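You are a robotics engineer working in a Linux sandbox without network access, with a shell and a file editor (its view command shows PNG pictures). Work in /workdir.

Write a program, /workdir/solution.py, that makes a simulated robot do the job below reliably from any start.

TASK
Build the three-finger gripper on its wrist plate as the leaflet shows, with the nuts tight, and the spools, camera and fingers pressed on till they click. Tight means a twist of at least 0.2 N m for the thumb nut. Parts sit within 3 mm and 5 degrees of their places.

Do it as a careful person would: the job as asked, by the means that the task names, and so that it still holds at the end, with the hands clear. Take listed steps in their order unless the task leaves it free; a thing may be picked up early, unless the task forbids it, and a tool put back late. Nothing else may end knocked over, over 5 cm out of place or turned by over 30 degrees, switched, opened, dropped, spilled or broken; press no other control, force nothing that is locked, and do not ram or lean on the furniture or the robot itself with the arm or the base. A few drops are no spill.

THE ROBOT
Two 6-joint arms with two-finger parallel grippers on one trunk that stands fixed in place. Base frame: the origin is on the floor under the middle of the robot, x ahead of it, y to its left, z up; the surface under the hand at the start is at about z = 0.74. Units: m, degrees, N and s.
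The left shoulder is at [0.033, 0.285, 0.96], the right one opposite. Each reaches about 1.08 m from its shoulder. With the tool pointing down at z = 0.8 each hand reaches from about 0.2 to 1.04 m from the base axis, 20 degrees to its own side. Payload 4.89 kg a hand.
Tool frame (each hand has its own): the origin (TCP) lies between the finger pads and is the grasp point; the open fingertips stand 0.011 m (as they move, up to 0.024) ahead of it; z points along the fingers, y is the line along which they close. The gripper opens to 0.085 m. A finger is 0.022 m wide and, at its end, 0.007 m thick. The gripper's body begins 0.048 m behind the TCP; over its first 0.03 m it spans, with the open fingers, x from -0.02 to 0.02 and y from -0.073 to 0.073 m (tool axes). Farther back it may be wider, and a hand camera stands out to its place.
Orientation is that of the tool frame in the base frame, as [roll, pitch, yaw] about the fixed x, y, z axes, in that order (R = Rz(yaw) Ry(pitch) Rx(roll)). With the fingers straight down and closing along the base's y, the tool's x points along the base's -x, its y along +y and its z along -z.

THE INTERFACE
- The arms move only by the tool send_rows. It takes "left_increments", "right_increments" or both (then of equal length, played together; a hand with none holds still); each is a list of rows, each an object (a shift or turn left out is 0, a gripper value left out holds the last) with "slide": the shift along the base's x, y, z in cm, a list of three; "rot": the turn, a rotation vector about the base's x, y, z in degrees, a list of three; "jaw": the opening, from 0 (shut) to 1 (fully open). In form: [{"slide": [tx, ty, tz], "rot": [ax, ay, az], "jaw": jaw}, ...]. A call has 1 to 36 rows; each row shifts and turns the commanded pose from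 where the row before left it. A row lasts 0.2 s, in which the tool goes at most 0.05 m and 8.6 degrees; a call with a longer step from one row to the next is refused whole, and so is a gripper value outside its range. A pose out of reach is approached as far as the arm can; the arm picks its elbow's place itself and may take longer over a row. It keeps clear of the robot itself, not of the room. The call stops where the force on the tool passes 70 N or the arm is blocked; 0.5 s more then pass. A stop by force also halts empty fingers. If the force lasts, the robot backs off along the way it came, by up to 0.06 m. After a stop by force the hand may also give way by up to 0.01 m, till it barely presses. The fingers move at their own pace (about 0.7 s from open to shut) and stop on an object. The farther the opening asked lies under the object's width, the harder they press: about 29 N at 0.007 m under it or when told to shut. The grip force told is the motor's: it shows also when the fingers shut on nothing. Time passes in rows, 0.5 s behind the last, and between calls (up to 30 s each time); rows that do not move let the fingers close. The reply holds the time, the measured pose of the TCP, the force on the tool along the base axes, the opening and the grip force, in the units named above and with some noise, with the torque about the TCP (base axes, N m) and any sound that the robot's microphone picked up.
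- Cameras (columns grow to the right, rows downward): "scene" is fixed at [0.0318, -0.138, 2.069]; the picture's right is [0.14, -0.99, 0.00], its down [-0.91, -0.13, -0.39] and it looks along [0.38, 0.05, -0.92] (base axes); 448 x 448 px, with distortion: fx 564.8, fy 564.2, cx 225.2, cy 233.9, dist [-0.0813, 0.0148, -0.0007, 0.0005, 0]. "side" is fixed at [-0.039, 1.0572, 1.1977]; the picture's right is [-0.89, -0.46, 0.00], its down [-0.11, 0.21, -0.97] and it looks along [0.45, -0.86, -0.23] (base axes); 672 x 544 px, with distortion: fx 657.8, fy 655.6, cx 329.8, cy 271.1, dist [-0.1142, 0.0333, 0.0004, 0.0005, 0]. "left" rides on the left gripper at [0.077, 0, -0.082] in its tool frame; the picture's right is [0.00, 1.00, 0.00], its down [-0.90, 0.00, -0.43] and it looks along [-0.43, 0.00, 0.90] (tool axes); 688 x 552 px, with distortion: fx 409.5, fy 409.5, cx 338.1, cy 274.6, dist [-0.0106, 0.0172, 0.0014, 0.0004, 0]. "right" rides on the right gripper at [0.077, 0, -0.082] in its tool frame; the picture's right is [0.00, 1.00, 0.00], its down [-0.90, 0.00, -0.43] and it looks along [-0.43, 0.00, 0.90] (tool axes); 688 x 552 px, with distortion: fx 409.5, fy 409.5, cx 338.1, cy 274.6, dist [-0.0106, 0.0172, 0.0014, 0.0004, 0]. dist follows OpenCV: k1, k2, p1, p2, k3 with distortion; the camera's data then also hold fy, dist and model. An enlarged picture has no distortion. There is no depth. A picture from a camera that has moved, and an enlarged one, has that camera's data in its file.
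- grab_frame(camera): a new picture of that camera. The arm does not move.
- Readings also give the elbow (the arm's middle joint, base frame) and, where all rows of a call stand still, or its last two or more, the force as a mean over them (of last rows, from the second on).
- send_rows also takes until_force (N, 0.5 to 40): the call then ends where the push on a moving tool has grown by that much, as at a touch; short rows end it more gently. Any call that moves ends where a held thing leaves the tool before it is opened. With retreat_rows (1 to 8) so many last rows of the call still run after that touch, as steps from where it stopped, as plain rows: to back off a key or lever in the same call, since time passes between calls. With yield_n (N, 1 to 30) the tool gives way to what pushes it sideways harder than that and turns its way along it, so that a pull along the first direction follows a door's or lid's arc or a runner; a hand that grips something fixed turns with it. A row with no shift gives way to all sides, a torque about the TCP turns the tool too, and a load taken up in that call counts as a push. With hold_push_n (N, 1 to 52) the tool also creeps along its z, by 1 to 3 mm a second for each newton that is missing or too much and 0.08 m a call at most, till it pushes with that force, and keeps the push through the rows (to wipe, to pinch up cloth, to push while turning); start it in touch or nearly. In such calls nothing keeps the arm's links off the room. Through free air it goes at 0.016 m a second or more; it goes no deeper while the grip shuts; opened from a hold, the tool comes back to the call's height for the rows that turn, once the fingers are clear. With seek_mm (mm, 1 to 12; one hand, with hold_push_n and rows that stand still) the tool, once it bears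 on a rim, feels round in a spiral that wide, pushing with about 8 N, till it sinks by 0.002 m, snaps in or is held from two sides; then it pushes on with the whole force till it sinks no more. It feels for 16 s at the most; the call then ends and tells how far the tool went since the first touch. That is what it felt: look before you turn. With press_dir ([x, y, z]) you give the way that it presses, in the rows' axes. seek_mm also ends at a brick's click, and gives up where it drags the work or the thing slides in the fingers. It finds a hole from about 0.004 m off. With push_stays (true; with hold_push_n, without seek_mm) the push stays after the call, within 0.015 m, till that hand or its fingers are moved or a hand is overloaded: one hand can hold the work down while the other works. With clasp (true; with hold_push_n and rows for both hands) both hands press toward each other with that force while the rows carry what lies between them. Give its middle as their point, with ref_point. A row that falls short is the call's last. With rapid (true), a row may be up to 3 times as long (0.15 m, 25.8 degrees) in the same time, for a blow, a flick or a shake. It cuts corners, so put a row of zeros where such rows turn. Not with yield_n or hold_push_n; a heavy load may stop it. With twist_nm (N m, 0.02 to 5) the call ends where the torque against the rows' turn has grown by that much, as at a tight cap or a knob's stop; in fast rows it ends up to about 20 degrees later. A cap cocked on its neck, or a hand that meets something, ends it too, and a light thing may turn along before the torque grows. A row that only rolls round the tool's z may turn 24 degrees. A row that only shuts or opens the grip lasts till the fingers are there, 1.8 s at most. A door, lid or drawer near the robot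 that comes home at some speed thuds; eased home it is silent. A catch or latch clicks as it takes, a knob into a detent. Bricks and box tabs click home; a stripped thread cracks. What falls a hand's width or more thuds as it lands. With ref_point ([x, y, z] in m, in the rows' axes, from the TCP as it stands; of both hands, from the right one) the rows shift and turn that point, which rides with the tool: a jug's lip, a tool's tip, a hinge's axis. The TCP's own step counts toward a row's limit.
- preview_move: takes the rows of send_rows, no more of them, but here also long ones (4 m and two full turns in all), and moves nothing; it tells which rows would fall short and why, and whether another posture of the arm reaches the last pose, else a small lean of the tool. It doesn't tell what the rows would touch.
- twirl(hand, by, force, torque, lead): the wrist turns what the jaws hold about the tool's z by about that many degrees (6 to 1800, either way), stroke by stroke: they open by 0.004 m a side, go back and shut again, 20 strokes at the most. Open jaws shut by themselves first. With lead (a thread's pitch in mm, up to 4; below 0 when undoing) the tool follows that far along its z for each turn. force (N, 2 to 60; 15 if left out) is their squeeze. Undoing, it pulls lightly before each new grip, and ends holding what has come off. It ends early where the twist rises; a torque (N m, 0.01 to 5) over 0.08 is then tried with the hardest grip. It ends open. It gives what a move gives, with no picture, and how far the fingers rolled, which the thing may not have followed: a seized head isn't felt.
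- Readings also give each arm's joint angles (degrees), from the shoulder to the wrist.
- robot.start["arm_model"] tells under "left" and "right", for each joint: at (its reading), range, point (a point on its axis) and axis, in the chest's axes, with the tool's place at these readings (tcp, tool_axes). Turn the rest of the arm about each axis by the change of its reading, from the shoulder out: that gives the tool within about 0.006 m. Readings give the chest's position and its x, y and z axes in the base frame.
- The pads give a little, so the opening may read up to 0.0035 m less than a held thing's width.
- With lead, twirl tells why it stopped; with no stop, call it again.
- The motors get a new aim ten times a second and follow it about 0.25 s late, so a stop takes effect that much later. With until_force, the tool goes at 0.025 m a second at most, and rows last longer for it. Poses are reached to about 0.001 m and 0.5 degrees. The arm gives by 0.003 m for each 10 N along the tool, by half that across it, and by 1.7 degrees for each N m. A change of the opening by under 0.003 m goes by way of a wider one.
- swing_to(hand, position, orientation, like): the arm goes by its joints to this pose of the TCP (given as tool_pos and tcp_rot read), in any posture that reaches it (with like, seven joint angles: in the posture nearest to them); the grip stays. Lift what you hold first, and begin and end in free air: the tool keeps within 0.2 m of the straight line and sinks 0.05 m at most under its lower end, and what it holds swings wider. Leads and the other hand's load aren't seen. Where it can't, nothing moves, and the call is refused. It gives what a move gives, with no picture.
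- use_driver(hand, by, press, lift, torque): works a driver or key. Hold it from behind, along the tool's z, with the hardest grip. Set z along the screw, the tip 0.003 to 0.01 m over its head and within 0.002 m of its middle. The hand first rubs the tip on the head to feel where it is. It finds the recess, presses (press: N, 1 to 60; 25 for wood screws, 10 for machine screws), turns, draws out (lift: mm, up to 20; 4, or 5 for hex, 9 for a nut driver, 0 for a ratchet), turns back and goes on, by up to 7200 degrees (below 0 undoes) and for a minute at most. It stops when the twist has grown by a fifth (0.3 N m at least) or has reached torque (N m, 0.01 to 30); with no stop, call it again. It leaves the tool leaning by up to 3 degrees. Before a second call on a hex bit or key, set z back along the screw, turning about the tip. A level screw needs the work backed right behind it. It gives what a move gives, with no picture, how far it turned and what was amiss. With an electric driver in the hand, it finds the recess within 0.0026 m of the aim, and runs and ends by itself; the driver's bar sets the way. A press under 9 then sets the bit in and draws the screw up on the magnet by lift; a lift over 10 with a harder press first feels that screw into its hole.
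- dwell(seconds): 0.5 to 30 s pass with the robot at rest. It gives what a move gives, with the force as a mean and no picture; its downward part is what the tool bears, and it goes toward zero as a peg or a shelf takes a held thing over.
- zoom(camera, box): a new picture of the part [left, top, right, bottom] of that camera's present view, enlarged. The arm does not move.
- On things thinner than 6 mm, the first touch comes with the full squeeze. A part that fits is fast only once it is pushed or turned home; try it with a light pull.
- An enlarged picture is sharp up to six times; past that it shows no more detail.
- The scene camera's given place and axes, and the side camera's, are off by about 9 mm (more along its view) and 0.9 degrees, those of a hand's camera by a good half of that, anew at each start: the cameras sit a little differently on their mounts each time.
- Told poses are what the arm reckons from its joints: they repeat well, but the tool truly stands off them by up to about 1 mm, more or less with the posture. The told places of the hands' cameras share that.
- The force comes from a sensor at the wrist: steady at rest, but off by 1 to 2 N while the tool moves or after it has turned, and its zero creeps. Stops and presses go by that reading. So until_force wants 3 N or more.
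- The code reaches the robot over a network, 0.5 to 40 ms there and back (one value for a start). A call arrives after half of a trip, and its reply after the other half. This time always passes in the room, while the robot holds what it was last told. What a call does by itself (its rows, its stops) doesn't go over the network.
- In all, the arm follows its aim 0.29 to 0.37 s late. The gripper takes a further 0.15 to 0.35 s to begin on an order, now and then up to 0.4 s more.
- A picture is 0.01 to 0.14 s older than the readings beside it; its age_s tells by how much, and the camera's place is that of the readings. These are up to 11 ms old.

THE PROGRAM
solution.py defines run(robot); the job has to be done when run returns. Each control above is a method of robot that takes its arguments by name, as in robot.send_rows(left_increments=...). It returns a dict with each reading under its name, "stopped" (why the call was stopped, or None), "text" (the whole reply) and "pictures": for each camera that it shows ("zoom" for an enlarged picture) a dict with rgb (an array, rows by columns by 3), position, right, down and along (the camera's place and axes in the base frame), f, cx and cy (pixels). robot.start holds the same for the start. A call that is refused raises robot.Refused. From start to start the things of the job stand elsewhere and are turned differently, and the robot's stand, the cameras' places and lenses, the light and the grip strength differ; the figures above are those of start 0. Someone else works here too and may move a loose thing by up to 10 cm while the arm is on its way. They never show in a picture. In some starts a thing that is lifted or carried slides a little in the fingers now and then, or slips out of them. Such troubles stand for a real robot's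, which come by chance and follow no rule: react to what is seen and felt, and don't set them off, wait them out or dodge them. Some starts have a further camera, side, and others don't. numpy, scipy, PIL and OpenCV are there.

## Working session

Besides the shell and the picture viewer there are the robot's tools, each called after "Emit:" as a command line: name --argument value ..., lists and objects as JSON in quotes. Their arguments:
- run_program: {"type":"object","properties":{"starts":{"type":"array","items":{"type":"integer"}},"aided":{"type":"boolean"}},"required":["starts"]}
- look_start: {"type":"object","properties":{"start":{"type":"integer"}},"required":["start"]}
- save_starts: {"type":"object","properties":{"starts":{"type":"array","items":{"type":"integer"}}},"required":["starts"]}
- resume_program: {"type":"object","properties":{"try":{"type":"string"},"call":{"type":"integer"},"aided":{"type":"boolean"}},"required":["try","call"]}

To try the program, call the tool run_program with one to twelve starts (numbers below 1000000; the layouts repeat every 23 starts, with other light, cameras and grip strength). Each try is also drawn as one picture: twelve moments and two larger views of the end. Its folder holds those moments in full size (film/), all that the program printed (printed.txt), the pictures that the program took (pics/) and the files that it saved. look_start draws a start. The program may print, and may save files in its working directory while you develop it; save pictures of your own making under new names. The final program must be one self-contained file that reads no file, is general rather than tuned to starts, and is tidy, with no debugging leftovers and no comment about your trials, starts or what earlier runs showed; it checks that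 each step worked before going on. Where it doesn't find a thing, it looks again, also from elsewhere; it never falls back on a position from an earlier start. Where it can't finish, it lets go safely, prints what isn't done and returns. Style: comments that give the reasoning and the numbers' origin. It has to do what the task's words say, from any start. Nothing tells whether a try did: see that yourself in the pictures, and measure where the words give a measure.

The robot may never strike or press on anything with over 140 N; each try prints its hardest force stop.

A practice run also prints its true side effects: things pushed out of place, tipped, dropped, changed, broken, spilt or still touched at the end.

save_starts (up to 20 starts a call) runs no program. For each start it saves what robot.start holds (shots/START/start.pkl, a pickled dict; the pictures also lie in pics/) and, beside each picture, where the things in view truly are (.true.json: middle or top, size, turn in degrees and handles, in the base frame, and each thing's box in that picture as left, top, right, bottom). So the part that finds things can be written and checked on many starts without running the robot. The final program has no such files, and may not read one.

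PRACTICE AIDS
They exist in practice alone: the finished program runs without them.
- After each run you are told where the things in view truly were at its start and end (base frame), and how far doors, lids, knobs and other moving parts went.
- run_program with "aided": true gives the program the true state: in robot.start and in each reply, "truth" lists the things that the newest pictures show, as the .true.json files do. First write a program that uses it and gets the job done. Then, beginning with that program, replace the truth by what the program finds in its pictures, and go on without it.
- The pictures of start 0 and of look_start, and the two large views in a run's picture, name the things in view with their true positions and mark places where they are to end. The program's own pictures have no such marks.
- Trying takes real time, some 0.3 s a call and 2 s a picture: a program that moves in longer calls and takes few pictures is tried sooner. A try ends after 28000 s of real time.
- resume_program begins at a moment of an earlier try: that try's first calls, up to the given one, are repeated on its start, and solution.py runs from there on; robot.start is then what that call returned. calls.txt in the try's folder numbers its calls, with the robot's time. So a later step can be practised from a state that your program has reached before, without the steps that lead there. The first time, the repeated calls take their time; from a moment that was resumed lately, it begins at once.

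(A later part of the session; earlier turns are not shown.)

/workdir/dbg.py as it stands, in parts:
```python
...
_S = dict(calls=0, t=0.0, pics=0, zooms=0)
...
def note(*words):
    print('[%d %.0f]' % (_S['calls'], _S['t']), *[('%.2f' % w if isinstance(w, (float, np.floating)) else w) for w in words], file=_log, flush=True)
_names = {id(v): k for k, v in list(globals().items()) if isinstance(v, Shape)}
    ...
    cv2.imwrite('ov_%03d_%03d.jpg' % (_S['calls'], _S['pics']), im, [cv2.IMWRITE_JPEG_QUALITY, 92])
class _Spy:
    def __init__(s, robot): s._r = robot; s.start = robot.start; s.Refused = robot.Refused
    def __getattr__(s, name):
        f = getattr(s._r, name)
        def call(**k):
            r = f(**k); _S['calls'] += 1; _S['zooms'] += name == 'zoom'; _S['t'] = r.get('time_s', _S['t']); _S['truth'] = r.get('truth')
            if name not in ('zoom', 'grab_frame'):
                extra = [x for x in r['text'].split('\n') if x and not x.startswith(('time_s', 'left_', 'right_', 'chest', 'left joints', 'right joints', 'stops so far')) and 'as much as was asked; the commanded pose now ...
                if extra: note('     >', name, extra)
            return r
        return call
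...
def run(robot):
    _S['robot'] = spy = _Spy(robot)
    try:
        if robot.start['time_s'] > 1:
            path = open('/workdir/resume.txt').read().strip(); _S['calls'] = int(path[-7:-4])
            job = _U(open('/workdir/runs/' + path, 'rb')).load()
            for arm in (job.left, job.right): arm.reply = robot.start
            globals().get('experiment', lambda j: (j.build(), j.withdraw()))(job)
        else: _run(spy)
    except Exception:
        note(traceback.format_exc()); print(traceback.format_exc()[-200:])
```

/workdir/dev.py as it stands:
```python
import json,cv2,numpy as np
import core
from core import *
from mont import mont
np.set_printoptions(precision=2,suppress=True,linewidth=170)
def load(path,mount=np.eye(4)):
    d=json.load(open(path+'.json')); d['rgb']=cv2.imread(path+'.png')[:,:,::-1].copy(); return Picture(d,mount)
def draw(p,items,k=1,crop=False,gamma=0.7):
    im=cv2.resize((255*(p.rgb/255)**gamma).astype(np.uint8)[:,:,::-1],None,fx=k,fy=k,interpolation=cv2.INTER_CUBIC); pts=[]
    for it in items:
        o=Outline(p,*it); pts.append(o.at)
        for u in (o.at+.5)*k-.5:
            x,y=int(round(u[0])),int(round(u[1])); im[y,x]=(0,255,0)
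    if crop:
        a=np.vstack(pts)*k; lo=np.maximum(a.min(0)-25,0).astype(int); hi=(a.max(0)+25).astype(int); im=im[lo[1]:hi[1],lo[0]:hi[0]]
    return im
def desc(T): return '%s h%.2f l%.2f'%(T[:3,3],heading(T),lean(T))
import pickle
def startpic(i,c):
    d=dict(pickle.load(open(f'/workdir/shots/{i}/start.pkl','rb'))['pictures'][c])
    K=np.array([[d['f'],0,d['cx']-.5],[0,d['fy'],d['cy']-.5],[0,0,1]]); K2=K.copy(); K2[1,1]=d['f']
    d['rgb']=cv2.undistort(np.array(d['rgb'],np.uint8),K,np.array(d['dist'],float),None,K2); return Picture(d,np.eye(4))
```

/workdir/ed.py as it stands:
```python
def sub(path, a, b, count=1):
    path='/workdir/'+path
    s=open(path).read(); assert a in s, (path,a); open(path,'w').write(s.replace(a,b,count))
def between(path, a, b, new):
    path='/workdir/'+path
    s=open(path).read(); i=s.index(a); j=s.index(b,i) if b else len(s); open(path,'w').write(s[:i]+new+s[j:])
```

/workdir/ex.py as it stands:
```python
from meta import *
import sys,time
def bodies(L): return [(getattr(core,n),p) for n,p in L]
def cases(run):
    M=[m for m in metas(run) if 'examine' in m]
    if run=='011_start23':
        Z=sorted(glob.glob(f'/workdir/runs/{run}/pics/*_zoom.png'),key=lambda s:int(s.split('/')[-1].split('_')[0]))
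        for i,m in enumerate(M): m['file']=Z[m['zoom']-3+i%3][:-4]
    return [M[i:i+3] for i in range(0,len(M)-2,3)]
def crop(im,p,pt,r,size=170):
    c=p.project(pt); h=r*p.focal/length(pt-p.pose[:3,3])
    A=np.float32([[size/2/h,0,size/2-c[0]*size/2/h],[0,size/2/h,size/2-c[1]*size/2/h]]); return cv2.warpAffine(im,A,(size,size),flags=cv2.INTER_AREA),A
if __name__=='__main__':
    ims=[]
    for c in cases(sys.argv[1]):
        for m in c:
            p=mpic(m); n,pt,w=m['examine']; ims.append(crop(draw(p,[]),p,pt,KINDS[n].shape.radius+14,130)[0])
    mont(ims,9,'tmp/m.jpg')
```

Emit:
run_program --starts '[0,2,4,5,8,10,11,12]'

```text
start 0: the program ran to its end; ended at 13440 s after 3292 calls; force stops 0; side effects: none; picture: runs/015_start0/film.png
truly, at the start (base frame, m): servo motor middle [0.441, -0.062, 0.762], turned -147.0 degrees; spacer pillar middle [0.62, 0.176, 0.761], turned -129.0 degrees; servo motor middle [0.606, 0.289, 0.762], turned 31.0 degrees; spacer pillar middle [0.486, 0.049, 0.761], turned 0.0 degrees; servo motor middle [0.626, 0.123, 0.762], turned 121.0 degrees; spacer pillar middle [0.745, 0.101, 0.761], turned 113.0 degrees; palm plate middle [0.672, -0.27, 0.753], turned 168.0 degrees; finger tip middle [0.532, -0.004, 0.752], turned -115.0 degrees; finger tip middle [0.473, 0.091, 0.752], turned -160.0 degrees; finger tip middle [0.793, 0.015, 0.752], turned 161.0 degrees; tendon spool middle [0.65, 0.22, 0.746], turned 162.0 degrees; tendon spool middle [0.775, 0.218, 0.746], turned 18.0 degrees; tendon spool middle [0.716, -0.065, 0.746], turned -38.0 degrees; thumb nut middle [0.554, -0.235, 0.751], turned -89.0 degrees; thumb nut middle [0.683, -0.159, 0.751], turned 47.0 degrees; thumb nut middle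 [0.55, -0.135, 0.751], turned -48.0 degrees
truly, at the end (base frame, m): servo motor middle [0.607, -0.05, 0.78], turned -90.0 degrees; spacer pillar middle [0.579, -0.106, 0.789], turned 141.0 degrees; servo motor middle [0.607, -0.019, 0.78], turned -90.0 degrees; spacer pillar middle [0.579, 0.006, 0.789], turned -14.0 degrees; servo motor middle [0.607, -0.081, 0.78], turned -90.0 degrees; spacer pillar middle [0.66, -0.05, 0.789], turned -140.0 degrees; palm plate middle [0.619, -0.05, 0.823], turned -90.0 degrees; finger tip middle [0.532, -0.004, 0.752], turned -115.0 degrees; finger tip middle [0.635, -0.014, 0.906], turned -176.0 degrees; finger tip middle [0.793, 0.015, 0.752], turned 161.0 degrees; tendon spool middle [0.616, -0.019, 0.8], turned 177.0 degrees; tendon spool middle [0.616, -0.081, 0.8], turned -42.0 degrees; tendon spool middle [0.616, -0.05, 0.8], turned 12.0 degrees; thumb nut middle [0.66, -0.05, 0.834], turned 60.0 degrees; thumb nut middle [0.579, 0.006, 0.834], turned 108.0 degrees; thumb nut middle [0.579, -0.106, 0.834], turned -77.0 degrees
servo: dropped on purpose
spool: dropped on purpose
pillar: dropped on purpose
palm plate: dropped on purpose
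thumb nut: dropped on purpose
thumb nut: it slipped out of the fingers
thumb nut: it is not where it was seen
camera: dropped on purpose
camera: it is not where it was seen
thumb: dropped on purpose
thumb: it is nowhere to be seen
thumb: it is nowhere to be seen
thumb: it is nowhere to be seen
thumb: it is nowhere to be seen
thumb: it is nowhere to be seen
thumb: it is nowhere to be seen
thumb: it is nowhere to be seen
thumb: it is nowhere to be seen
thumb: it is nowhere to be seen
thumb: it is nowhere to be seen
thumb: it is nowhere to be seen
thumb: it is nowhere to be seen
thumb: it is nowhere to be seen
finger: the fingers did not get down beside it
finger: the fingers did not get down beside it
finger: it is nowhere to be seen
finger: it is nowhere to be seen
finger: it is nowhere to be seen
finger: it is nowhere to be seen
finger: it is nowhere to be seen
finger: it is nowhere to be seen
finger: it is nowhere to be seen
finger: it is nowhere to be seen
finger: it is nowhere to be seen
finger: it is nowhere to be seen
finger: it is nowhere to be seen
finger: it is nowhere to be seen
finger: it is nowhere to be seen
finger: it is nowhere to be seen
Not fitted: finger tip, finger tip

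start 2: the program did not end by itself; ended at 15657 s after 5316 calls; force stops 0; side effects: none; picture: runs/015_start2/film.png
truly, at the start (base frame, m): servo motor middle [0.644, -0.034, 0.762], turned 173.0 degrees; spacer pillar middle [0.388, -0.04, 0.761], turned 105.0 degrees; servo motor middle [0.699, 0.106, 0.762], turned -78.0 degrees; spacer pillar middle [0.456, 0.047, 0.761], turned 37.0 degrees; servo motor middle [0.436, -0.128, 0.762], turned 158.0 degrees; spacer pillar middle [0.549, 0.121, 0.761], turned -25.0 degrees; palm plate middle [0.536, -0.375, 0.753], turned 114.0 degrees; finger tip middle [0.657, 0.174, 0.752], turned 8.0 degrees; finger tip middle [0.593, 0.132, 0.752], turned -177.0 degrees; finger tip middle [0.418, 0.085, 0.752], turned -3.0 degrees; tendon spool middle [0.596, -0.165, 0.746], turned 108.0 degrees; tendon spool middle [0.359, 0.1, 0.746], turned 115.0 degrees; tendon spool middle [0.353, -0.106, 0.746], turned -124.0 degrees; thumb nut middle [0.336, -0.397, 0.751], turned -88.0 degrees; thumb nut middle [0.44, -0.25, 0.751], turned 85.0 degrees; thumb nut middle [0.592, -0.514, 0.751], turned -91.0 degrees
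truly, at the end (base frame, m): servo motor middle [0.507, -0.169, 0.78], turned -90.0 degrees; spacer pillar middle [0.422, -0.036, 0.761], turned 98.0 degrees; servo motor middle [0.507, -0.2, 0.78], turned -90.0 degrees; spacer pillar middle [0.479, -0.144, 0.789], turned -53.0 degrees; servo motor middle [0.507, -0.231, 0.78], turned -90.0 degrees; spacer pillar middle [0.56, -0.2, 0.789], turned -54.0 degrees; palm plate middle [0.518, -0.201, 0.821], turned -90.0 degrees; finger tip middle [0.657, 0.174, 0.752], turned 8.0 degrees; finger tip middle [0.593, 0.132, 0.752], turned -177.0 degrees; finger tip middle [0.418, 0.085, 0.752], turned -3.0 degrees; tendon spool middle [0.516, -0.169, 0.8], turned 164.0 degrees; tendon spool middle [0.516, -0.2, 0.8], turned 115.0 degrees; tendon spool middle [0.335, -0.118, 0.752], turned -56.0 degrees; thumb nut middle [0.336, -0.397, 0.751], turned -88.0 degrees; thumb nut middle [0.44, -0.25, 0.751], turned 85.0 degrees; thumb nut middle [0.592, -0.514, 0.751], turned -91.0 degrees
servo: dropped on purpose
spool: dropped on purpose
spool: the fingers did not close on it
spool: it is nowhere to be seen
spool: it is nowhere to be seen
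spool: it is nowhere to be seen
spool: it is nowhere to be seen
spool: it is nowhere to be seen
spool: it is nowhere to be seen
spool: it is nowhere to be seen
spool: it is nowhere to be seen
spool: it is nowhere to be seen
spool: it is nowhere to be seen
spool: it is nowhere to be seen
spool: it is nowhere to be seen
spool: it is nowhere to be seen
spool: it is nowhere to be seen
pillar: dropped on purpose
pillar: it is nowhere to be seen
pillar: it is nowhere to be seen
pillar: it is nowhere to be seen
pillar: it is nowhere to be seen
pillar: it is nowhere to be seen
pillar: it is nowhere to be seen
pillar: it is nowhere to be seen
pillar: it is nowhere to be seen
pillar: it is nowhere to be seen
pillar: it is nowhere to be seen
pillar: it is nowhere to be seen
pillar: it is nowhere to be seen
pillar: it is nowhere to be seen
pillar: it is nowhere to be seen
palm plate: dropped on purpose
palm plate: it is nowhere to be seen
palm plate: it is nowhere to be seen

start 4: the program did not end by itself; ended at 17028 s after 5497 calls; force stops 0; side effects: none; picture: runs/015_start4/film.png
truly, at the start (base frame, m): servo motor middle [0.266, -0.224, 0.762], turned -96.0 degrees; spacer pillar middle [0.582, -0.11, 0.761], turned 113.0 degrees; servo motor middle [0.308, -0.036, 0.762], turned -119.0 degrees; spacer pillar middle [0.249, -0.062, 0.761], turned -130.0 degrees; servo motor middle [0.529, -0.046, 0.762], turned 89.0 degrees; spacer pillar middle [0.501, 0.183, 0.761], turned 4.0 degrees; palm plate middle [0.528, -0.28, 0.753], turned 141.0 degrees; finger tip middle [0.456, 0.129, 0.752], turned -180.0 degrees; finger tip middle [0.391, -0.039, 0.752], turned -71.0 degrees; finger tip middle [0.251, -0.008, 0.752], turned -176.0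 degrees; tendon spool middle [0.449, 0.257, 0.746], turned 168.0 degrees; tendon spool middle [0.27, 0.248, 0.746], turned -89.0 degrees; tendon spool middle [0.286, 0.191, 0.746], turned 40.0 degrees; thumb nut middle [0.246, -0.28, 0.751], turned 31.0 degrees; thumb nut middle [0.341, -0.449, 0.751], turned 14.0 degrees; thumb nut middle [0.315, -0.147, 0.751], turned -148.0 degrees
truly, at the end (base frame, m): servo motor middle [0.235, -0.147, 0.75], turned 98.0 degrees; spacer pillar middle [0.429, -0.044, 0.789], turned 98.0 degrees; servo motor middle [0.457, -0.1, 0.78], turned -90.0 degrees; spacer pillar middle [0.429, -0.156, 0.789], turned -174.0 degrees; servo motor middle [0.457, -0.069, 0.78], turned -90.0 degrees; spacer pillar middle [0.51, -0.1, 0.789], turned 42.0 degrees; palm plate middle [0.469, -0.1, 0.823], turned -90.0 degrees; finger tip middle [0.456, 0.129, 0.752], turned -180.0 degrees; finger tip middle [0.391, -0.039, 0.752], turned -71.0 degrees; finger tip middle [0.251, -0.008, 0.752], turned -176.0 degrees; tendon spool middle [0.466, -0.1, 0.8], turned 134.0 degrees; tendon spool middle [0.27, 0.248, 0.746], turned -89.0 degrees; tendon spool middle [0.466, -0.069, 0.8], turned -5.0 degrees; thumb nut middle [0.429, -0.044, 0.834], turned 46.0 degrees; thumb nut middle [0.51, -0.1, 0.834], turned -132.0 degrees; thumb nut middle [0.345, -0.113, 0.754], turned -160.0 degrees
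servo: dropped on purpose
servo: it is nowhere to be seen
servo: it is nowhere to be seen
servo: it is nowhere to be seen
servo: it is nowhere to be seen
servo: it is nowhere to be seen
servo: it is nowhere to be seen
servo: it is nowhere to be seen
servo: it is nowhere to be seen
servo: it is nowhere to be seen
servo: it is nowhere to be seen
servo: it is nowhere to be seen
servo: it is nowhere to be seen
servo: it is nowhere to be seen
servo: it is nowhere to be seen
spool: it slipped out of the fingers
pillar: dropped on purpose
palm plate: dropped on purpose
thumb nut: dropped on purpose
thumb nut: it slipped out of the fingers
thumb nut: it slipped out of the fingers
thumb nut: it slipped out of the fingers
thumb nut: it is nowhere to be seen
thumb nut: it is nowhere to be seen
thumb nut: it is nowhere to be seen
thumb nut: it is nowhere to be seen
thumb nut: it is nowhere to be seen
thumb nut: it is nowhere to be seen
thumb nut: it is nowhere to be seen
thumb nut: it is nowhere to be seen
thumb nut: it is nowhere to be seen
thumb nut: it is nowhere to be seen
thumb nut: it is nowhere to be seen
thumb nut: it is nowhere to be seen
thumb nut: it is nowhere to be seen
thumb nut: it is nowhere to be seen
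camera: dropped on purpose
camera: it is nowhere to be seen
camera: it is nowhere to be seen
camera: it is nowhere to be seen
camera: it is nowhere to be seen
camera: it is nowhere to be seen
camera: it is nowhere to be seen
camera: it is nowhere to be seen
camera: it is nowhere to be seen
camera: it is nowhere to be seen
camera: it is nowhere to be seen
camera: it is nowhere to be seen
camera: it is nowhere to be seen
camera: it is nowhere to be seen
thumb: dropped on purpose
thumb: it is nowhere to be seen
thumb: it is nowhere to be seen
thumb: it is nowhere to be seen
thumb: it is nowhere to be seen
thumb: it is nowhere to be seen
thumb: it is nowhere to be seen
thumb: it is nowhere to be seen
thumb: it is nowhere to be seen
thumb: it is nowhere to be seen
thumb: it is nowhere to be seen
thumb: it is nowhere to be seen
thumb: it is nowhere to be seen
thumb: it is nowhere to be seen
finger: the fingers did not get down beside it
finger: the fingers did not get down beside it
finger: it is nowhere to be seen
finger: it is nowhere to be seen

start 5: the program ran to its end; ended at 4331 s after 1646 calls; force stops 0; side effects: none; picture: runs/015_start5/film.png
truly, at the start (base frame, m): servo motor middle [0.46, -0.168, 0.762], turned 44.0 degrees; spacer pillar middle [0.698, -0.192, 0.761], turned 60.0 degrees; servo motor middle [0.524, 0.073, 0.762], turned -177.0 degrees; spacer pillar middle [0.649, 0.001, 0.761], turned 94.0 degrees; servo motor middle [0.433, -0.074, 0.762], turned 90.0 degrees; spacer pillar middle [0.512, -0.175, 0.761], turned 73.0 degrees; palm plate middle [0.57, -0.465, 0.753], turned 110.0 degrees; finger tip middle [0.486, 0.016, 0.752], turned -60.0 degrees; finger tip middle [0.579, 0.089, 0.752], turned 83.0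 degrees; finger tip middle [0.578, -0.089, 0.752], turned -8.0 degrees; tendon spool middle [0.703, -0.123, 0.746], turned -143.0 degrees; tendon spool middle [0.614, -0.184, 0.746], turned 76.0 degrees; tendon spool middle [0.623, 0.081, 0.746], turned -142.0 degrees; thumb nut middle [0.442, -0.56, 0.751], turned -104.0 degrees; thumb nut middle [0.706, -0.413, 0.751], turned 29.0 degrees; thumb nut middle [0.714, -0.654, 0.751], turned -146.0 degrees
truly, at the end (base frame, m): servo motor middle [0.557, -0.219, 0.78], turned -90.0 degrees; spacer pillar middle [0.61, -0.25, 0.789], turned 44.0 degrees; servo motor middle [0.557, -0.25, 0.78], turned -90.0 degrees; spacer pillar middle [0.529, -0.194, 0.789], turned 33.0 degrees; servo motor middle [0.557, -0.281, 0.78], turned -90.0 degrees; spacer pillar middle [0.529, -0.306, 0.789], turned -166.0 degrees; palm plate middle [0.569, -0.25, 0.823], turned -90.0 degrees; finger tip middle [0.527, 0.06, 0.75], turned -43.0 degrees; finger tip middle [0.526, -0.25, 0.906], turned 53.0 degrees; finger tip middle [0.585, -0.214, 0.906], turned -8.0 degrees; tendon spool middle [0.567, -0.281, 0.8], turned -29.0 degrees; tendon spool middle [0.566, -0.219, 0.8], turned -29.0 degrees; tendon spool middle [0.566, -0.25, 0.8], turned -127.0 degrees; thumb nut middle [0.529, -0.306, 0.834], turned -59.0 degrees; thumb nut middle [0.61, -0.25, 0.834], turned 16.0 degrees; thumb nut middle [0.529, -0.194, 0.834], turned 0.0 degrees
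servo: dropped on purpose
spool: dropped on purpose
spool: it does not go into its place
spool: it does not go into its place
spool: it does not go into its place
spool: it does not go into its place
spool: it does not go into its place
spool: it has slid too far between the fingers
spool: it does not go into its place
spool: it is nowhere to be seen
spool: it does not go into its place
spool: it does not go into its place
pillar: dropped on purpose
pillar: it is not where it was seen
pillar: it is not where it was seen
pillar: it is not where it was seen
pillar: the arm fell short
palm plate: dropped on purpose
thumb nut: the fingers did not close on it
thumb nut: dropped on purpose
camera: dropped on purpose
thumb: dropped on purpose
thumb: the fingers did not close on it
thumb: it is nowhere to be seen
finger: dropped on purpose
finger: it is nowhere to be seen
finger: the fingers did not close on it
finger tip: dropped on purpose
finger tip: the fingers cannot get at it
finger tip: the fingers cannot get at it
finger tip: the fingers cannot get at it
finger tip: the fingers cannot get at it
finger tip: the fingers cannot get at it
finger tip: the fingers cannot get at it
finger tip: the fingers cannot get at it
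finger tip: the fingers cannot get at it
finger tip: the fingers cannot get at it
finger tip: the fingers cannot get at it
finger tip: the fingers cannot get at it
finger tip: the fingers cannot get at it
finger tip: the fingers cannot get at it
finger tip: the fingers cannot get at it
The gripper is built.

start 8: the program ran to its end; ended at 6212 s after 1981 calls; force stops 0; side effects: none; picture: runs/015_start8/film.png
truly, at the start (base frame, m): servo motor middle [0.353, -0.134, 0.762], turned 135.0 degrees; spacer pillar middle [0.62, 0.021, 0.761], turned 100.0 degrees; servo motor middle [0.535, 0.144, 0.762], turned -115.0 degrees; spacer pillar middle [0.617, 0.236, 0.761], turned 14.0 degrees; servo motor middle [0.316, 0.076, 0.762], turned 94.0 degrees; spacer pillar middle [0.592, -0.122, 0.761], turned 133.0 degrees; palm plate middle [0.609, -0.253, 0.753], turned -15.0 degrees; finger tip middle [0.427, -0.02, 0.752], turned 39.0 degrees; finger tip middle [0.293, 0.148, 0.752], turned 104.0 degrees; finger tip middle [0.378, 0.095, 0.752], turned 93.0 degrees; tendon spool middle [0.296, 0.253, 0.746], turned -38.0 degrees; tendon spool middle [0.496, 0.059, 0.746], turned -59.0 degrees; tendon spool middle [0.434, 0.142, 0.746], turned 8.0 degrees; thumb nut middle [0.769, -0.338, 0.751], turned 74.0 degrees; thumb nut middle [0.633, -0.411, 0.751], turned 6.0 degrees; thumb nut middle [0.442, -0.471, 0.751], turned -22.0 degrees
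truly, at the end (base frame, m): servo motor middle [0.507, -0.069, 0.78], turned -90.0 degrees; spacer pillar middle [0.479, -0.044, 0.789], turned 37.0 degrees; servo motor middle [0.423, 0.082, 0.75], turned 103.0 degrees; spacer pillar middle [0.56, -0.1, 0.789], turned -16.0 degrees; servo motor middle [0.507, -0.1, 0.78], turned -90.0 degrees; spacer pillar middle [0.479, -0.156, 0.789], turned -167.0 degrees; palm plate middle [0.519, -0.1, 0.823], turned -90.0 degrees; finger tip middle [0.536, -0.064, 0.906], turned 53.0 degrees; finger tip middle [0.289, 0.137, 0.752], turned 86.0 degrees; finger tip middle [0.476, -0.1, 0.906], turned 33.0 degrees; tendon spool middle [0.516, -0.069, 0.8], turned -83.0 degrees; tendon spool middle [0.516, -0.1, 0.8], turned -74.0 degrees; tendon spool middle [0.402, 0.122, 0.746], turned -113.0 degrees; thumb nut middle [0.479, -0.156, 0.834], turned 74.0 degrees; thumb nut middle [0.479, -0.044, 0.834], turned -178.0 degrees; thumb nut middle [0.56, -0.1, 0.834], turned 92.0 degrees
servo: dropped on purpose
servo: it is nowhere to be seen
servo: it is nowhere to be seen
servo: it is nowhere to be seen
servo: it is nowhere to be seen
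servo: it is nowhere to be seen
servo: it is nowhere to be seen
servo: it is nowhere to be seen
servo: it is nowhere to be seen
servo: it is nowhere to be seen
servo: it is nowhere to be seen
servo: it is nowhere to be seen
servo: it is nowhere to be seen
servo: it is nowhere to be seen
servo: it is nowhere to be seen
spool: dropped on purpose
pillar: dropped on purpose
palm plate: dropped on purpose
thumb nut: dropped on purpose
camera: dropped on purpose
thumb: dropped on purpose
thumb: it is not where it was seen
finger: dropped on purpose
finger: it is not where it was seen
finger: the fingers did not close on it
finger: it is nowhere to be seen
finger: it is nowhere to be seen
finger: it is nowhere to be seen
finger: it is nowhere to be seen
finger: it is nowhere to be seen
finger: it is nowhere to be seen
finger: it is nowhere to be seen
finger: it is nowhere to be seen
finger: it is nowhere to be seen
finger tip: dropped on purpose
Not fitted: spool, finger tip

start 10: the program ran to its end; ended at 14168 s after 4394 calls; force stops 0; side effects: none; picture: runs/015_start10/film.png
truly, at the start (base frame, m): servo motor middle [0.768, 0.024, 0.762], turned 69.0 degrees; spacer pillar middle [0.49, -0.235, 0.761], turned 164.0 degrees; servo motor middle [0.498, 0.021, 0.762], turned 135.0 degrees; spacer pillar middle [0.662, -0.191, 0.761], turned 164.0 degrees; servo motor middle [0.395, 0.095, 0.762], turned 159.0 degrees; spacer pillar middle [0.45, -0.013, 0.761], turned 156.0 degrees; palm plate middle [0.716, -0.462, 0.753], turned -19.0 degrees; finger tip middle [0.543, -0.264, 0.752], turned -117.0 degrees; finger tip middle [0.748, -0.168, 0.752], turned 47.0 degrees; finger tip middle [0.721, -0.022, 0.752], turned 148.0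 degrees; tendon spool middle [0.486, -0.16, 0.746], turned 34.0 degrees; tendon spool middle [0.532, -0.065, 0.746], turned -133.0 degrees; tendon spool middle [0.72, -0.33, 0.746], turned 169.0 degrees; thumb nut middle [0.441, -0.593, 0.751], turned -148.0 degrees; thumb nut middle [0.564, -0.532, 0.751], turned 162.0 degrees; thumb nut middle [0.692, -0.646, 0.751], turned 85.0 degrees
truly, at the end (base frame, m): servo motor middle [0.607, -0.219, 0.78], turned -89.0 degrees; spacer pillar middle [0.66, -0.25, 0.789], turned 149.0 degrees; servo motor middle [0.607, -0.281, 0.78], turned -90.0 degrees; spacer pillar middle [0.579, -0.195, 0.789], turned 142.0 degrees; servo motor middle [0.607, -0.25, 0.78], turned -90.0 degrees; spacer pillar middle [0.352, -0.088, 0.749], turned 128.0 degrees; palm plate middle [0.605, -0.131, 0.805], turned 31.0 degrees; finger tip middle [0.543, -0.264, 0.752], turned -117.0 degrees; finger tip middle [0.76, -0.175, 0.752], turned 45.0 degrees; finger tip middle [0.721, -0.022, 0.752], turned 148.0 degrees; tendon spool middle [0.616, -0.25, 0.8], turned 150.0 degrees; tendon spool middle [0.616, -0.281, 0.8], turned -103.0 degrees; tendon spool middle [0.616, -0.219, 0.8], turned -130.0 degrees; thumb nut middle [0.421, 0.086, 0.751], turned 77.0 degrees; thumb nut middle [0.579, -0.194, 0.834], turned -145.0 degrees; thumb nut middle [0.46, -0.333, 0.751], turned 64.0 degrees
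servo: dropped on purpose
spool: dropped on purpose
pillar: dropped on purpose
pillar: it is nowhere to be seen
pillar: it is nowhere to be seen
pillar: it is nowhere to be seen
pillar: it is nowhere to be seen
pillar: it is nowhere to be seen
pillar: it is nowhere to be seen
pillar: it is nowhere to be seen
pillar: it is nowhere to be seen
pillar: it is nowhere to be seen
pillar: it is nowhere to be seen
pillar: it is nowhere to be seen
pillar: it is nowhere to be seen
pillar: it is nowhere to be seen
pillar: it is nowhere to be seen
palm plate: dropped on purpose
thumb nut: dropped on purpose
thumb nut: it is not where it was seen
camera: dropped on purpose
thumb: dropped on purpose
thumb: it is not where it was seen
thumb: it is nowhere to be seen
thumb: the fingers cannot get at it
thumb: the fingers cannot get at it
thumb: the fingers cannot get at it
thumb: the fingers cannot get at it
thumb: the fingers cannot get at it
thumb: the fingers cannot get at it
finger: it has slid too far between the fingers
finger: it is nowhere to be seen
finger: the arm fell short
finger: it does not go into its place
finger: it does not go into its place
finger: the fingers did not close on it
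finger: the fingers did not get down beside it
finger: dropped on purpose
finger: the fingers did not get down beside it
finger: the fingers did not get down beside it
finger: the fingers did not close on it
finger: the fingers did not get down beside it
finger: the fingers did not get down beside it
finger: it does not go into its place
finger: it does not go into its place
finger: it is nowhere to be seen
finger: it is nowhere to be seen
Not fitted: finger tip, finger tip, finger tip

start 11: the program did not end by itself; ended at 14333 s after 4451 calls; force stops 0; side effects: hand servo on the floor; picture: runs/015_start11/film.png
truly, at the start (base frame, m): servo motor middle [0.475, 0.044, 0.762], turned 74.0 degrees; spacer pillar middle [0.529, 0.062, 0.761], turned -4.0 degrees; servo motor middle [0.255, -0.181, 0.762], turned -115.0 degrees; spacer pillar middle [0.367, 0.048, 0.761], turned 58.0 degrees; servo motor middle [0.58, 0.127, 0.762], turned 40.0 degrees; spacer pillar middle [0.605, -0.007, 0.761], turned 116.0 degrees; palm plate middle [0.53, -0.455, 0.753], turned 6.0 degrees; finger tip middle [0.489, 0.121, 0.752], turned 68.0 degrees; finger tip middle [0.317, -0.189, 0.752], turned 12.0 degrees; finger tip middle [0.346, 0.175, 0.752], turned 69.0 degrees; tendon spool middle [0.663, 0.17, 0.746], turned 136.0 degrees; tendon spool middle [0.367, -0.126, 0.746], turned 42.0 degrees; tendon spool middle [0.378, -0.059, 0.746], turned 100.0 degrees; thumb nut middle [0.408, -0.482, 0.751], turned -75.0 degrees; thumb nut middle [0.276, -0.329, 0.751], turned -52.0 degrees; thumb nut middle [0.558, -0.137, 0.751], turned 117.0 degrees
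truly, at the end (base frame, m): servo motor middle [0.457, -0.15, 0.78], turned -90.0 degrees; spacer pillar middle [0.429, -0.093, 0.789], turned -79.0 degrees; servo motor middle [-0.293, -0.408, 0.01], turned -48.0 degrees; spacer pillar middle [0.299, 0.164, 0.749], turned -150.0 degrees; servo motor middle [0.457, -0.119, 0.78], turned -90.0 degrees; spacer pillar middle [0.51, -0.149, 0.789], turned 101.0 degrees; palm plate middle [0.468, -0.151, 0.821], turned -90.0 degrees; finger tip middle [0.489, 0.121, 0.752], turned 68.0 degrees; finger tip middle [0.317, -0.189, 0.752], turned 12.0 degrees; finger tip middle [0.349, 0.181, 0.752], turned 62.0 degrees; tendon spool middle [0.466, -0.15, 0.8], turned 151.0 degrees; tendon spool middle [0.376, -0.118, 0.746], turned -161.0 degrees; tendon spool middle [0.466, -0.119, 0.8], turned 144.0 degrees; thumb nut middle [0.408, -0.482, 0.751], turned -75.0 degrees; thumb nut middle [0.276, -0.329, 0.751], turned -52.0 degrees; thumb nut middle [0.558, -0.137, 0.751], turned 117.0 degrees
servo: dropped on purpose
servo: it is nowhere to be seen
servo: it is nowhere to be seen
servo: it is nowhere to be seen
servo: it is nowhere to be seen
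servo: it is nowhere to be seen
servo: it is nowhere to be seen
servo: it is nowhere to be seen
servo: it is nowhere to be seen
servo: it is nowhere to be seen
servo: it is nowhere to be seen
servo: it is nowhere to be seen
servo: it is nowhere to be seen
servo: it is nowhere to be seen
servo: it is nowhere to be seen
spool: dropped on purpose
pillar: dropped on purpose
pillar: it is nowhere to be seen
pillar: it is nowhere to be seen
pillar: it is nowhere to be seen
pillar: it is nowhere to be seen
pillar: it is nowhere to be seen
pillar: it is nowhere to be seen
pillar: it is nowhere to be seen
pillar: it is nowhere to be seen
pillar: it is nowhere to be seen
pillar: it is nowhere to be seen
pillar: it is nowhere to be seen
pillar: it is nowhere to be seen
pillar: it is nowhere to be seen
pillar: it is nowhere to be seen
palm plate: it slipped out of the fingers
palm plate: it slipped out of the fingers
palm plate: it is nowhere to be seen
palm plate: it is nowhere to be seen
palm plate: it is nowhere to be seen
palm plate: it is nowhere to be seen

start 12: the program ran to its end; ended at 1934 s after 756 calls; force stops 0; side effects: none; picture: runs/015_start12/film.png
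truly, at the start (base frame, m): servo motor middle [0.517, -0.267, 0.762], turned -37.0 degrees; spacer pillar middle [0.653, 0.188, 0.761], turned 154.0 degrees; servo motor middle [0.804, 0.123, 0.762], turned -68.0 degrees; spacer pillar middle [0.649, -0.221, 0.761], turned 96.0 degrees; servo motor middle [0.556, 0.072, 0.762], turned -173.0 degrees; spacer pillar middle [0.794, 0.031, 0.761], turned -85.0 degrees; palm plate middle [0.789, -0.184, 0.753], turned 57.0 degrees; finger tip middle [0.946, 0.123, 0.752], turned 102.0 degrees; finger tip middle [0.693, 0.22, 0.752], turned -79.0 degrees; finger tip middle [0.862, -0.026, 0.752], turned -151.0 degrees; tendon spool middle [0.65, 0.066, 0.746], turned 68.0 degrees; tendon spool middle [0.998, 0.231, 0.746], turned -4.0 degrees; tendon spool middle [0.811, -0.03, 0.746], turned 39.0 degrees; thumb nut middle [0.665, -0.271, 0.751], turned 114.0 degrees; thumb nut middle [0.505, -0.152, 0.751], turned 30.0 degrees; thumb nut middle [0.647, -0.168, 0.751], turned 5.0 degrees
truly, at the end (base frame, m): servo motor middle [0.707, -0.019, 0.78], turned -90.0 degrees; spacer pillar middle [0.679, -0.106, 0.789], turned 168.0 degrees; servo motor middle [0.707, -0.05, 0.78], turned -90.0 degrees; spacer pillar middle [0.679, 0.006, 0.789], turned 51.0 degrees; servo motor middle [0.707, -0.081, 0.78], turned -90.0 degrees; spacer pillar middle [0.76, -0.05, 0.789], turned -55.0 degrees; palm plate middle [0.718, -0.05, 0.823], turned -90.0 degrees; finger tip middle [0.735, -0.086, 0.906], turned 88.0 degrees; finger tip middle [0.676, -0.05, 0.906], turned -169.0 degrees; finger tip middle [0.735, -0.014, 0.906], turned 180.0 degrees; tendon spool middle [0.716, -0.05, 0.8], turned 66.0 degrees; tendon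 spool middle [0.716, -0.081, 0.8], turned -35.0 degrees; tendon spool middle [0.716, -0.019, 0.8], turned -116.0 degrees; thumb nut middle [0.911, -0.308, 0.753], turned -23.0 degrees; thumb nut middle [0.76, -0.05, 0.834], turned 106.0 degrees; thumb nut middle [0.679, 0.006, 0.834], turned 20.0 degrees
servo: dropped on purpose
spool: dropped on purpose
pillar: dropped on purpose
palm plate: dropped on purpose
thumb nut: dropped on purpose
thumb nut: the fingers cannot get at it
thumb nut: the fingers cannot get at it
thumb nut: the fingers cannot get at it
thumb nut: the fingers cannot get at it
thumb nut: the fingers cannot get at it
thumb nut: the fingers cannot get at it
thumb nut: the fingers cannot get at it
thumb nut: the fingers cannot get at it
thumb nut: the fingers cannot get at it
thumb nut: the fingers cannot get at it
thumb nut: the fingers cannot get at it
thumb nut: the fingers cannot get at it
thumb nut: the fingers cannot get at it
thumb nut: the fingers cannot get at it
camera: dropped on purpose
thumb: dropped on purpose
thumb: stopped in row 26 (right hand): the arm was blocked (hand on something outside); the commanded pose is now the measured one
thumb: the fingers did not close on it
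finger: dropped on purpose
finger tip: dropped on purpose
The gripper is built.
```

```bash
cd /workdir; df -h . | tail -1; du -sh runs/015_* | tr '\n' ' '
```

```text
/dev/vda        252G  9.5G   72G  12% /
754M	runs/015_start0 1.3G	runs/015_start10 1.1G	runs/015_start11 179M	runs/015_start12 1.2G	runs/015_start2 1.3G	runs/015_start4 348M	runs/015_start5 410M	runs/015_start8 
```

```bash
cd /workdir && python3 - <<'EOF'
from ed import *
sub('dbg.py',"        def call(**k):\n","        def call(**k):\n            if time.time() - _T0 > LIMIT_MIN * 60 or _S['calls'] > LIMIT_CALLS: raise _Over()\n")
sub('dbg.py',"class _Spy:","_T0, LIMIT_MIN, LIMIT_CALLS = time.time(), 55, 1100\nclass _Over(BaseException): pass\nclass _Spy:")
sub('dbg.py',"    except Exception:\n","    except _Over:\n        note('TIME LIMIT'); print('time limit')\n    except Exception:\n")
sub('dbg.py',"print('[%d %.0f]' % (_S['calls'], _S['t'])","print('[%d %.0f]' % (_S['calls'], time.time() - _T0)")
EOF
cat > dg.py <<'EOF'
"""Digest of drops in a stress run."""
import sys,re
for r in sys.argv[1:]:
    print('==',r); row=None; n=0
    for l in open(f'/workdir/runs/{r}/log.txt'):
        l=re.sub(r' +',' ',l.strip()).replace('[ ','[').replace(' ]',']')
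        if not l.startswith('['): continue
        c=l.split()[0][1:]; t=l.split('] ',1)[-1]; t=re.sub(r'(\d\d)\.\d*',r'\1',t)
        if t.startswith('DROP'):
            if row: print(row)
            row=c+' '+t.split(' [')[0]+':'; n=0; continue
        if row is None: continue
        a=None
        if t.startswith('examined'):
            m=re.match(r'examined (.*?) \[.*?\] (\S+) (\[.*?\]) (\S+)',t); a=f'{c}:ex {m[2]}'+(f' {m[3]} L{m[4]}' if float(m[2])>0.5 else '')
        elif 'SETBACK' in t and 'purpose' not in t: a=c+':'+t[8:].split(' [')[0][-22:]
        elif ' merit ' in t and 'SHIFT' in t: a='shift'
        elif t.startswith('FAILED'): row+=' '+t[:40]
        if a and n<11: row+=' | '+a; n+=1
    print(row)
EOF
python3 dg.py 015_start0 015_start2 015_start4 015_start5 015_start8 015_start10 015_start11 015_start12; cat meta.py ti.py
```

```text
== 015_start0
38 DROP servo: | 49:ex 1.73 [526 401 760] L90 | shift
103 DROP spool: | 114:ex 1.60 [720 -264 758] L89 | shift | shift | shift
194 DROP pillar: | 206:ex 1.32 [749 239 749] L89 | shift | shift | shift | shift
298 DROP palm plate: | 308:ex 1.76 [664 -258 740] L0.00
326 DROP thumb nut: | 338:ex 1.73 [435 -493 752] L90 | shift | 356:ped out of the fingers | 365:ex 1.67 [500 -409 739] L0.63 | 367: not where it was seen | 375:ex 1.70 [477 -463 739] L0.28 | shift | shift
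437 DROP camera: | 447:ex 1.47 [697 -172 756] L180 | shift | shift | 461: not where it was seen | 469:ex 1.53 [668 -259 755] L90 | shift
500 DROP thumb: | 510:ex 0.36 | 516:ex 0.20 | 534:ex 0.00 | 542:ex 0.00 | 550:ex 0.36 | 556:ex 0.47 | 587: is nowhere to be seen | 596:ex 0.34 | 602:ex 0.17 | 620:ex 0.00 | 628:ex 0.00 FAILED thumb the thumb could not be fitt FAILED finger the finger could not be fi
== 015_start2
38 DROP servo: | 48:ex 1.54 [726 115 740] L0.15
91 DROP spool: | 101:ex 0.00 | 107:ex 0.00 | 129:ex 0.38 | 140:ex 0.00 | 146:ex 0.13 | 152:ex 0.00 | 165:ex 0.00 | 171:ex 0.00 | 179:ex 0.00 | 185:ex 0.00 | 191:ex 0.41 FAILED spool the spool could not be fitt
2224 DROP pillar: | 2234:ex 0.00 | 2240:ex 0.00 | 2256:ex 0.00 | 2266:ex 0.00 | 2273:ex 0.12 | 2279:ex 0.00 | 2285:ex 0.00 | 2298:ex 0.00 | 2310:ex 0.00 | 2316:ex 0.00 | 2324:ex 0.00 FAILED pillar the pillar could not be fi
4648 DROP palm plate: | 4658:ex 1.70 [551 -363 740] L0.00 | 4684:ex 0.00 | 4690:ex 0.00 | 4698:ex 0.00 | 4704:ex 0.00 | 4710:ex 0.00 | 4716:ex 0.00 | 4724:ex 0.00 | 4730:ex 0.00 | 4736:ex 0.00 | 4744:ex 0.00
== 015_start4
38 DROP servo: | 48:ex 0.25 | 65:ex 0.00 | 126:ex 0.22 | 147:ex 0.00 | shift | 204:ex 0.00 | 233:ex 0.18 | 278:ex 0.24 | 286:ex 0.00 | 305:ex 0.00 | 338: is nowhere to be seen FAILED servo the servo could not be fitt
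1292 DROP pillar: | 1302:ex 1.21 [434 298 749] L90 | shift | shift
1368 DROP palm plate: | 1379:ex 1.59 [535 -270 740] L0.00
1397 DROP thumb nut: | 1407:ex 1.31 [511 -424 748] L65 | shift | 1414:ped out of the fingers | 1424:ex 1.56 [541 -409 748] L65 | shift | 1442:ped out of the fingers | 1452:ex 1.44 [617 -242 762] L180 | shift | shift | shift | 1505:ped out of the fingers FAILED thumb nut the thumb nut could not
3415 DROP camera: | 3467: is nowhere to be seen | 3517: is nowhere to be seen | 3567: is nowhere to be seen | 3617: is nowhere to be seen | 3667: is nowhere to be seen | 3717: is nowhere to be seen | 3767: is nowhere to be seen | 3817: is nowhere to be seen | 3867: is nowhere to be seen | 3917: is nowhere to be seen | 3967: is nowhere to be seen FAILED camera the camera could not be fi
4073 DROP thumb: | 4083:ex 0.00 | 4089:ex 0.00 | 4103:ex 0.00 | 4109:ex 0.00 | 4117:ex 0.00 | 4125:ex 0.00 | 4160: is nowhere to be seen | 4169:ex 0.00 | 4175:ex 0.00 | 4189:ex 0.00 | 4195:ex 0.29 FAILED thumb the thumb could not be fitt
== 015_start5
38 DROP servo: | 48:ex 1.78 [448 -210 750] L90 | shift
102 DROP spool: | 112:ex 1.46 [638 -67 740] L0.00 | 147: not go into its place | 161:ex 1.29 [416 -144 740] L0.00 | 184: not go into its place | 198:ex 1.24 [452 -75 739] L1.37 | 222: not go into its place | 236:ex 1.26 [416 -110 740] L0.00 | 259: not go into its place | 273:ex 1.24 [416 -75 740] L0.00 | 296: not go into its place | 310:ex 1.26 [416 -144 740] L0.00
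698 DROP pillar: | 708:ex 0.19 | 729:ex 0.20 | 740:ex 0.00 | 748:ex 0.00 | 754:ex 0.00 | 762:ex 0.00 | 776:ex 0.00 | 784:ex 0.00 | 796:ex 0.11 | 824:ex 0.16 | 842:ex 0.00
1024 DROP palm plate: | 1034:ex 1.60 [577 -459 740] L0.00 | 1053:rs did not close on it | 1061:ex 1.15 [716 -708 752] L90 | shift | shift | shift
1103 DROP thumb nut: | 1115:ex 0.00 | 1121:ex 0.00 | 1127:ex 0.00 | 1137:ex 1.61 [788 -36 752] L90 | shift
1189 DROP camera: | 1235:ex 1.60 [851 -657 755] L93 | shift | shift
1277 DROP thumb: | 1287:ex 1.50 [385 -516 745] L79 | shift | shift | 1318:rs did not close on it | 1326:ex 0.85 [611 -541 754] L90 | 1352:ex 0.75 [543 -502 756] L95 | 1378: is nowhere to be seen | 1386:ex 0.84 [611 -541 754] L90 | 1412:ex 0.75 [543 -502 756] L96 | 1428:ex 1.51 [610 -540 745] L79 | shift
1470 DROP finger: | 1480:ex 0.50 | 1494:ex 0.77 [447 -573 746] L88 | 1506:ex 0.39 | 1538: is nowhere to be seen | 1546:ex 0.53 [439 -566 749] L90 | 1560:ex 1.45 [448 -573 749] L90 | shift | 1579:rs did not close on it | 1587:ex 1.47 [598 -518 745] L79 | shift
1617 DROP finger tip: | 1645:ngers cannot get at it | 1645:ngers cannot get at it | 1645:ngers cannot get at it | 1645:ngers cannot get at it | 1645:ngers cannot get at it | 1645:ngers cannot get at it | 1645:ngers cannot get at it | 1645:ngers cannot get at it | 1645:ngers cannot get at it | 1645:ngers cannot get at it | 1645:ngers cannot get at it FAILED finger tip the finger tip could n
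== 015_start8
38 DROP servo: | 50:ex 0.26 | 56:ex 0.00 | 124:ex 0.21 | 130:ex 0.00 | 198:ex 0.22 | 204:ex 0.00 | 252: is nowhere to be seen | 260:ex 0.23 | 266:ex 0.00 | 314: is nowhere to be seen | 322:ex 0.22 FAILED servo the servo could not be fitt
1064 DROP spool: | 1075:ex 1.12 [402 121 740] L0.00
1106 DROP pillar: | 1117:ex 1.53 [643 34 749] L90 | shift | shift
1183 DROP palm plate: | 1193:ex 1.80 [608 -262 740] L0.00
1211 DROP thumb nut: | 1221:ex 1.64 [582 -403 748] L65 | shift | shift
1284 DROP camera: | 1294:ex 1.63 [681 17 738] L0.37
1312 DROP thumb: | 1322:ex 1.33 [443 -434 752] L90 | shift | 1336: not where it was seen | 1344:ex 1.47 [536 -463 746] L79 | shift
1392 DROP finger: | 1402:ex 1.02 [574 -257 746] L90 | shift | 1416: not where it was seen | 1424:ex 1.42 [636 -406 749] L90 | shift | 1443:rs did not close on it | 1451:ex 0.92 [623 -424 754] L90 | 1498: is nowhere to be seen | 1507:ex 0.89 [623 -424 754] L90 | 1554: is nowhere to be seen | 1563:ex 0.90 [623 -424 754] L90 FAILED finger the finger could not be fi
1952 DROP finger tip:
== 015_start10
38 DROP servo: | 49:ex 1.59 [706 167 750] L90 | shift
103 DROP spool: | 114:ex 1.25 [378 -171 740] L0.00
157 DROP pillar: | 167:ex 0.10 | 174:ex 0.23 | 190:ex 0.00 | 197:ex 0.00 | 207:ex 0.00 | 221:ex 1.56 [661 -191 740] L0.00 | 229:ex 0.00 | 239:ex 0.00 | 251:ex 0.00 | 257:ex 0.00 | 269:ex 0.05 FAILED pillar the pillar could not be fi
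2248 DROP palm plate: | 2258:ex 1.74 [702 -479 740] L0.00
2335 DROP thumb nut: | shift | 2362: not where it was seen | 2389:ex 0.00 | 2395:ex 0.00 | 2403:ex 0.00 | 2409:ex 0.00 | 2417:ex 0.00 | 2423:ex 0.00 | 2433:ex 0.00 | 2449:ex 1.45 [712 -565 762] L180 | shift
2491 DROP camera: | 2501:ex 1.34 [492 23 739] L0.21
2560 DROP thumb: | 2570:ex 1.36 [511 -442 745] L79 | shift | 2608:ex 0.00 | 2616:ex 0.33 | 2624:ex 0.00 | 2630:ex 0.00 | 2638:ex 1.36 [527 -215 752] L90 | shift | 2652: not where it was seen | 2660:ex 1.15 [472 -52 745] L79 | shift FAILED thumb the thumb could not be fitt FAILED finger the finger could not be fi
3950 DROP finger: | 3960:ex 1.36 [443 -116 745] L79 | shift | 3966:not get down beside it | 3974:ex 0.81 [394 -258 746] L90 | 3980:ex 1.30 [443 -116 745] L79 | shift | 3986:not get down beside it | 3994:ex 0.82 [394 -258 746] L90 | 4000:ex 0.70 [443 -116 746] L90 | 4006:ex 0.68 [568 149 749] L90 | 4016:ex 0.75 [394 -258 746] L90 FAILED finger the finger could not be fi
== 015_start11
38 DROP servo: | 50:ex 0.00 | 118:ex 0.00 | 186:ex 0.00 | 196:ex 0.00 | 240: is nowhere to be seen | 248:ex 0.00 | 258:ex 0.00 | 302: is nowhere to be seen | 310:ex 0.00 | 320:ex 0.00 | 364: is nowhere to be seen FAILED servo the servo could not be fitt
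1052 DROP spool: | 1062:ex 0.43 | 1074:ex 0.00 | 1082:ex 0.00 | 1100:ex 0.00 | 1106:ex 0.00 | 1117:ex 0.10 | 1146:ex 0.25 | 1168:ex 0.43 | 1178:ex 0.00 | 1194:ex 0.00 | 1200:ex 0.00
1282 DROP pillar: | 1293:ex 0.24 | 1305:ex 0.00 | 1316:ex 0.00 | 1324:ex 0.00 | 1332:ex 0.00 | 1352:ex 0.00 | 1364:ex 0.00 | 1370:ex 0.00 | 1382:ex 0.00 | 1394:ex 0.00 | 1400:ex 0.07 FAILED pillar the pillar could not be fi
== 015_start12
38 DROP servo: | 48:ex 1.71 [644 22 740] L0.00 | shift | shift
114 DROP spool: | 128:ex 0.00 | 134:ex 0.00 | 146:ex 0.00 | 160:ex 0.00 | 166:ex 0.00 | 172:ex 0.00 | 185:ex 1.40 [916 202 752] L90 | shift | shift | shift | shift
331 DROP pillar: | 341:ex 1.37 [806 43 749] L90 | shift | shift
407 DROP palm plate: | 417:ex 1.60 [801 -193 740] L0.00
435 DROP thumb nut: | 445:ex 1.49 [906 -319 752] L90 | 468:ngers cannot get at it | 468:ngers cannot get at it | 468:ngers cannot get at it | 468:ngers cannot get at it | 468:ngers cannot get at it | 468:ngers cannot get at it | 468:ngers cannot get at it | 468:ngers cannot get at it | 468:ngers cannot get at it | 468:ngers cannot get at it FAILED thumb nut the thumb nut could not
474 DROP camera: | 486:ex 1.34 [597 93 756] L180 | shift | shift
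528 DROP thumb: | 538:ex 1.40 [645 -458 752] L90 | shift | 548:s now the measured one | 562:ex 1.38 [725 -355 745] L79 | shift | 581:rs did not close on it | 589:ex 1.44 [759 -401 745] L79 | shift
637 DROP finger: | 647:ex 1.32 [669 -266 745] L79 | shift
677 DROP finger tip: | 689:ex 1.78 [654 86 749] L90 | shift | shift
from dev import *
import glob
def metas(run):
    f=open(f'/workdir/runs/{run}/meta.pkl','rb'); M=[]; Z=sorted(glob.glob(f'/workdir/runs/{run}/pics/*_zoom.png'),key=lambda s:int(s.split('/')[-1].split('_')[0]))
    while True:
        try: m=pickle.load(f)
        except EOFError: break
        m['file']=Z[m['zoom']-1][:-4]; M.append(m)
    return M
def mpic(m):
    p=load(m['file']); p.pose=m['pose']; p.jaws=[(JAW,j) for j in m['jaws']]; return p
from ex import *
ims=[]; run=sys.argv[1]; C=cases(run); sel=[int(a) for a in sys.argv[2:]] or range(len(C))
for i in sel:
    c=C[i]; n,pt,w=c[0]['examine']; k=KINDS[n]; known=bodies(c[0]['known']); t=time.time()
    V=[Tones(mpic(m),w,known,k.side_tone) for m in c]; s,part=identify(V,k,pt,known)
    print(i,c[0]['call'],n,'%.2f'%s,desc(part.pose),np.array([Outline(v.picture,*part.body,known).support() for v in V]),np.array([v.compare(*part.body,k.side_tone)[0] for v in V]),'%.0fs'%(time.time()-t),flush=True)
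    for v in V:
        im,A=crop(draw(v.picture,[]),v.picture,part.middle if s>.5 else pt,k.shape.radius+(10 if s>.5 else 30),130)
        for x,y in (Outline(v.picture,*part.body,known).at@A[:,:2].T+A[:,2]).round().astype(int).clip(0,129): im[y,x]=(0,255,0)
        cv2.putText(im,str(i),(2,12),0,.45,(0,255,255),1); ims.append(im)
mont(ims,9,'tmp/m.png')
```

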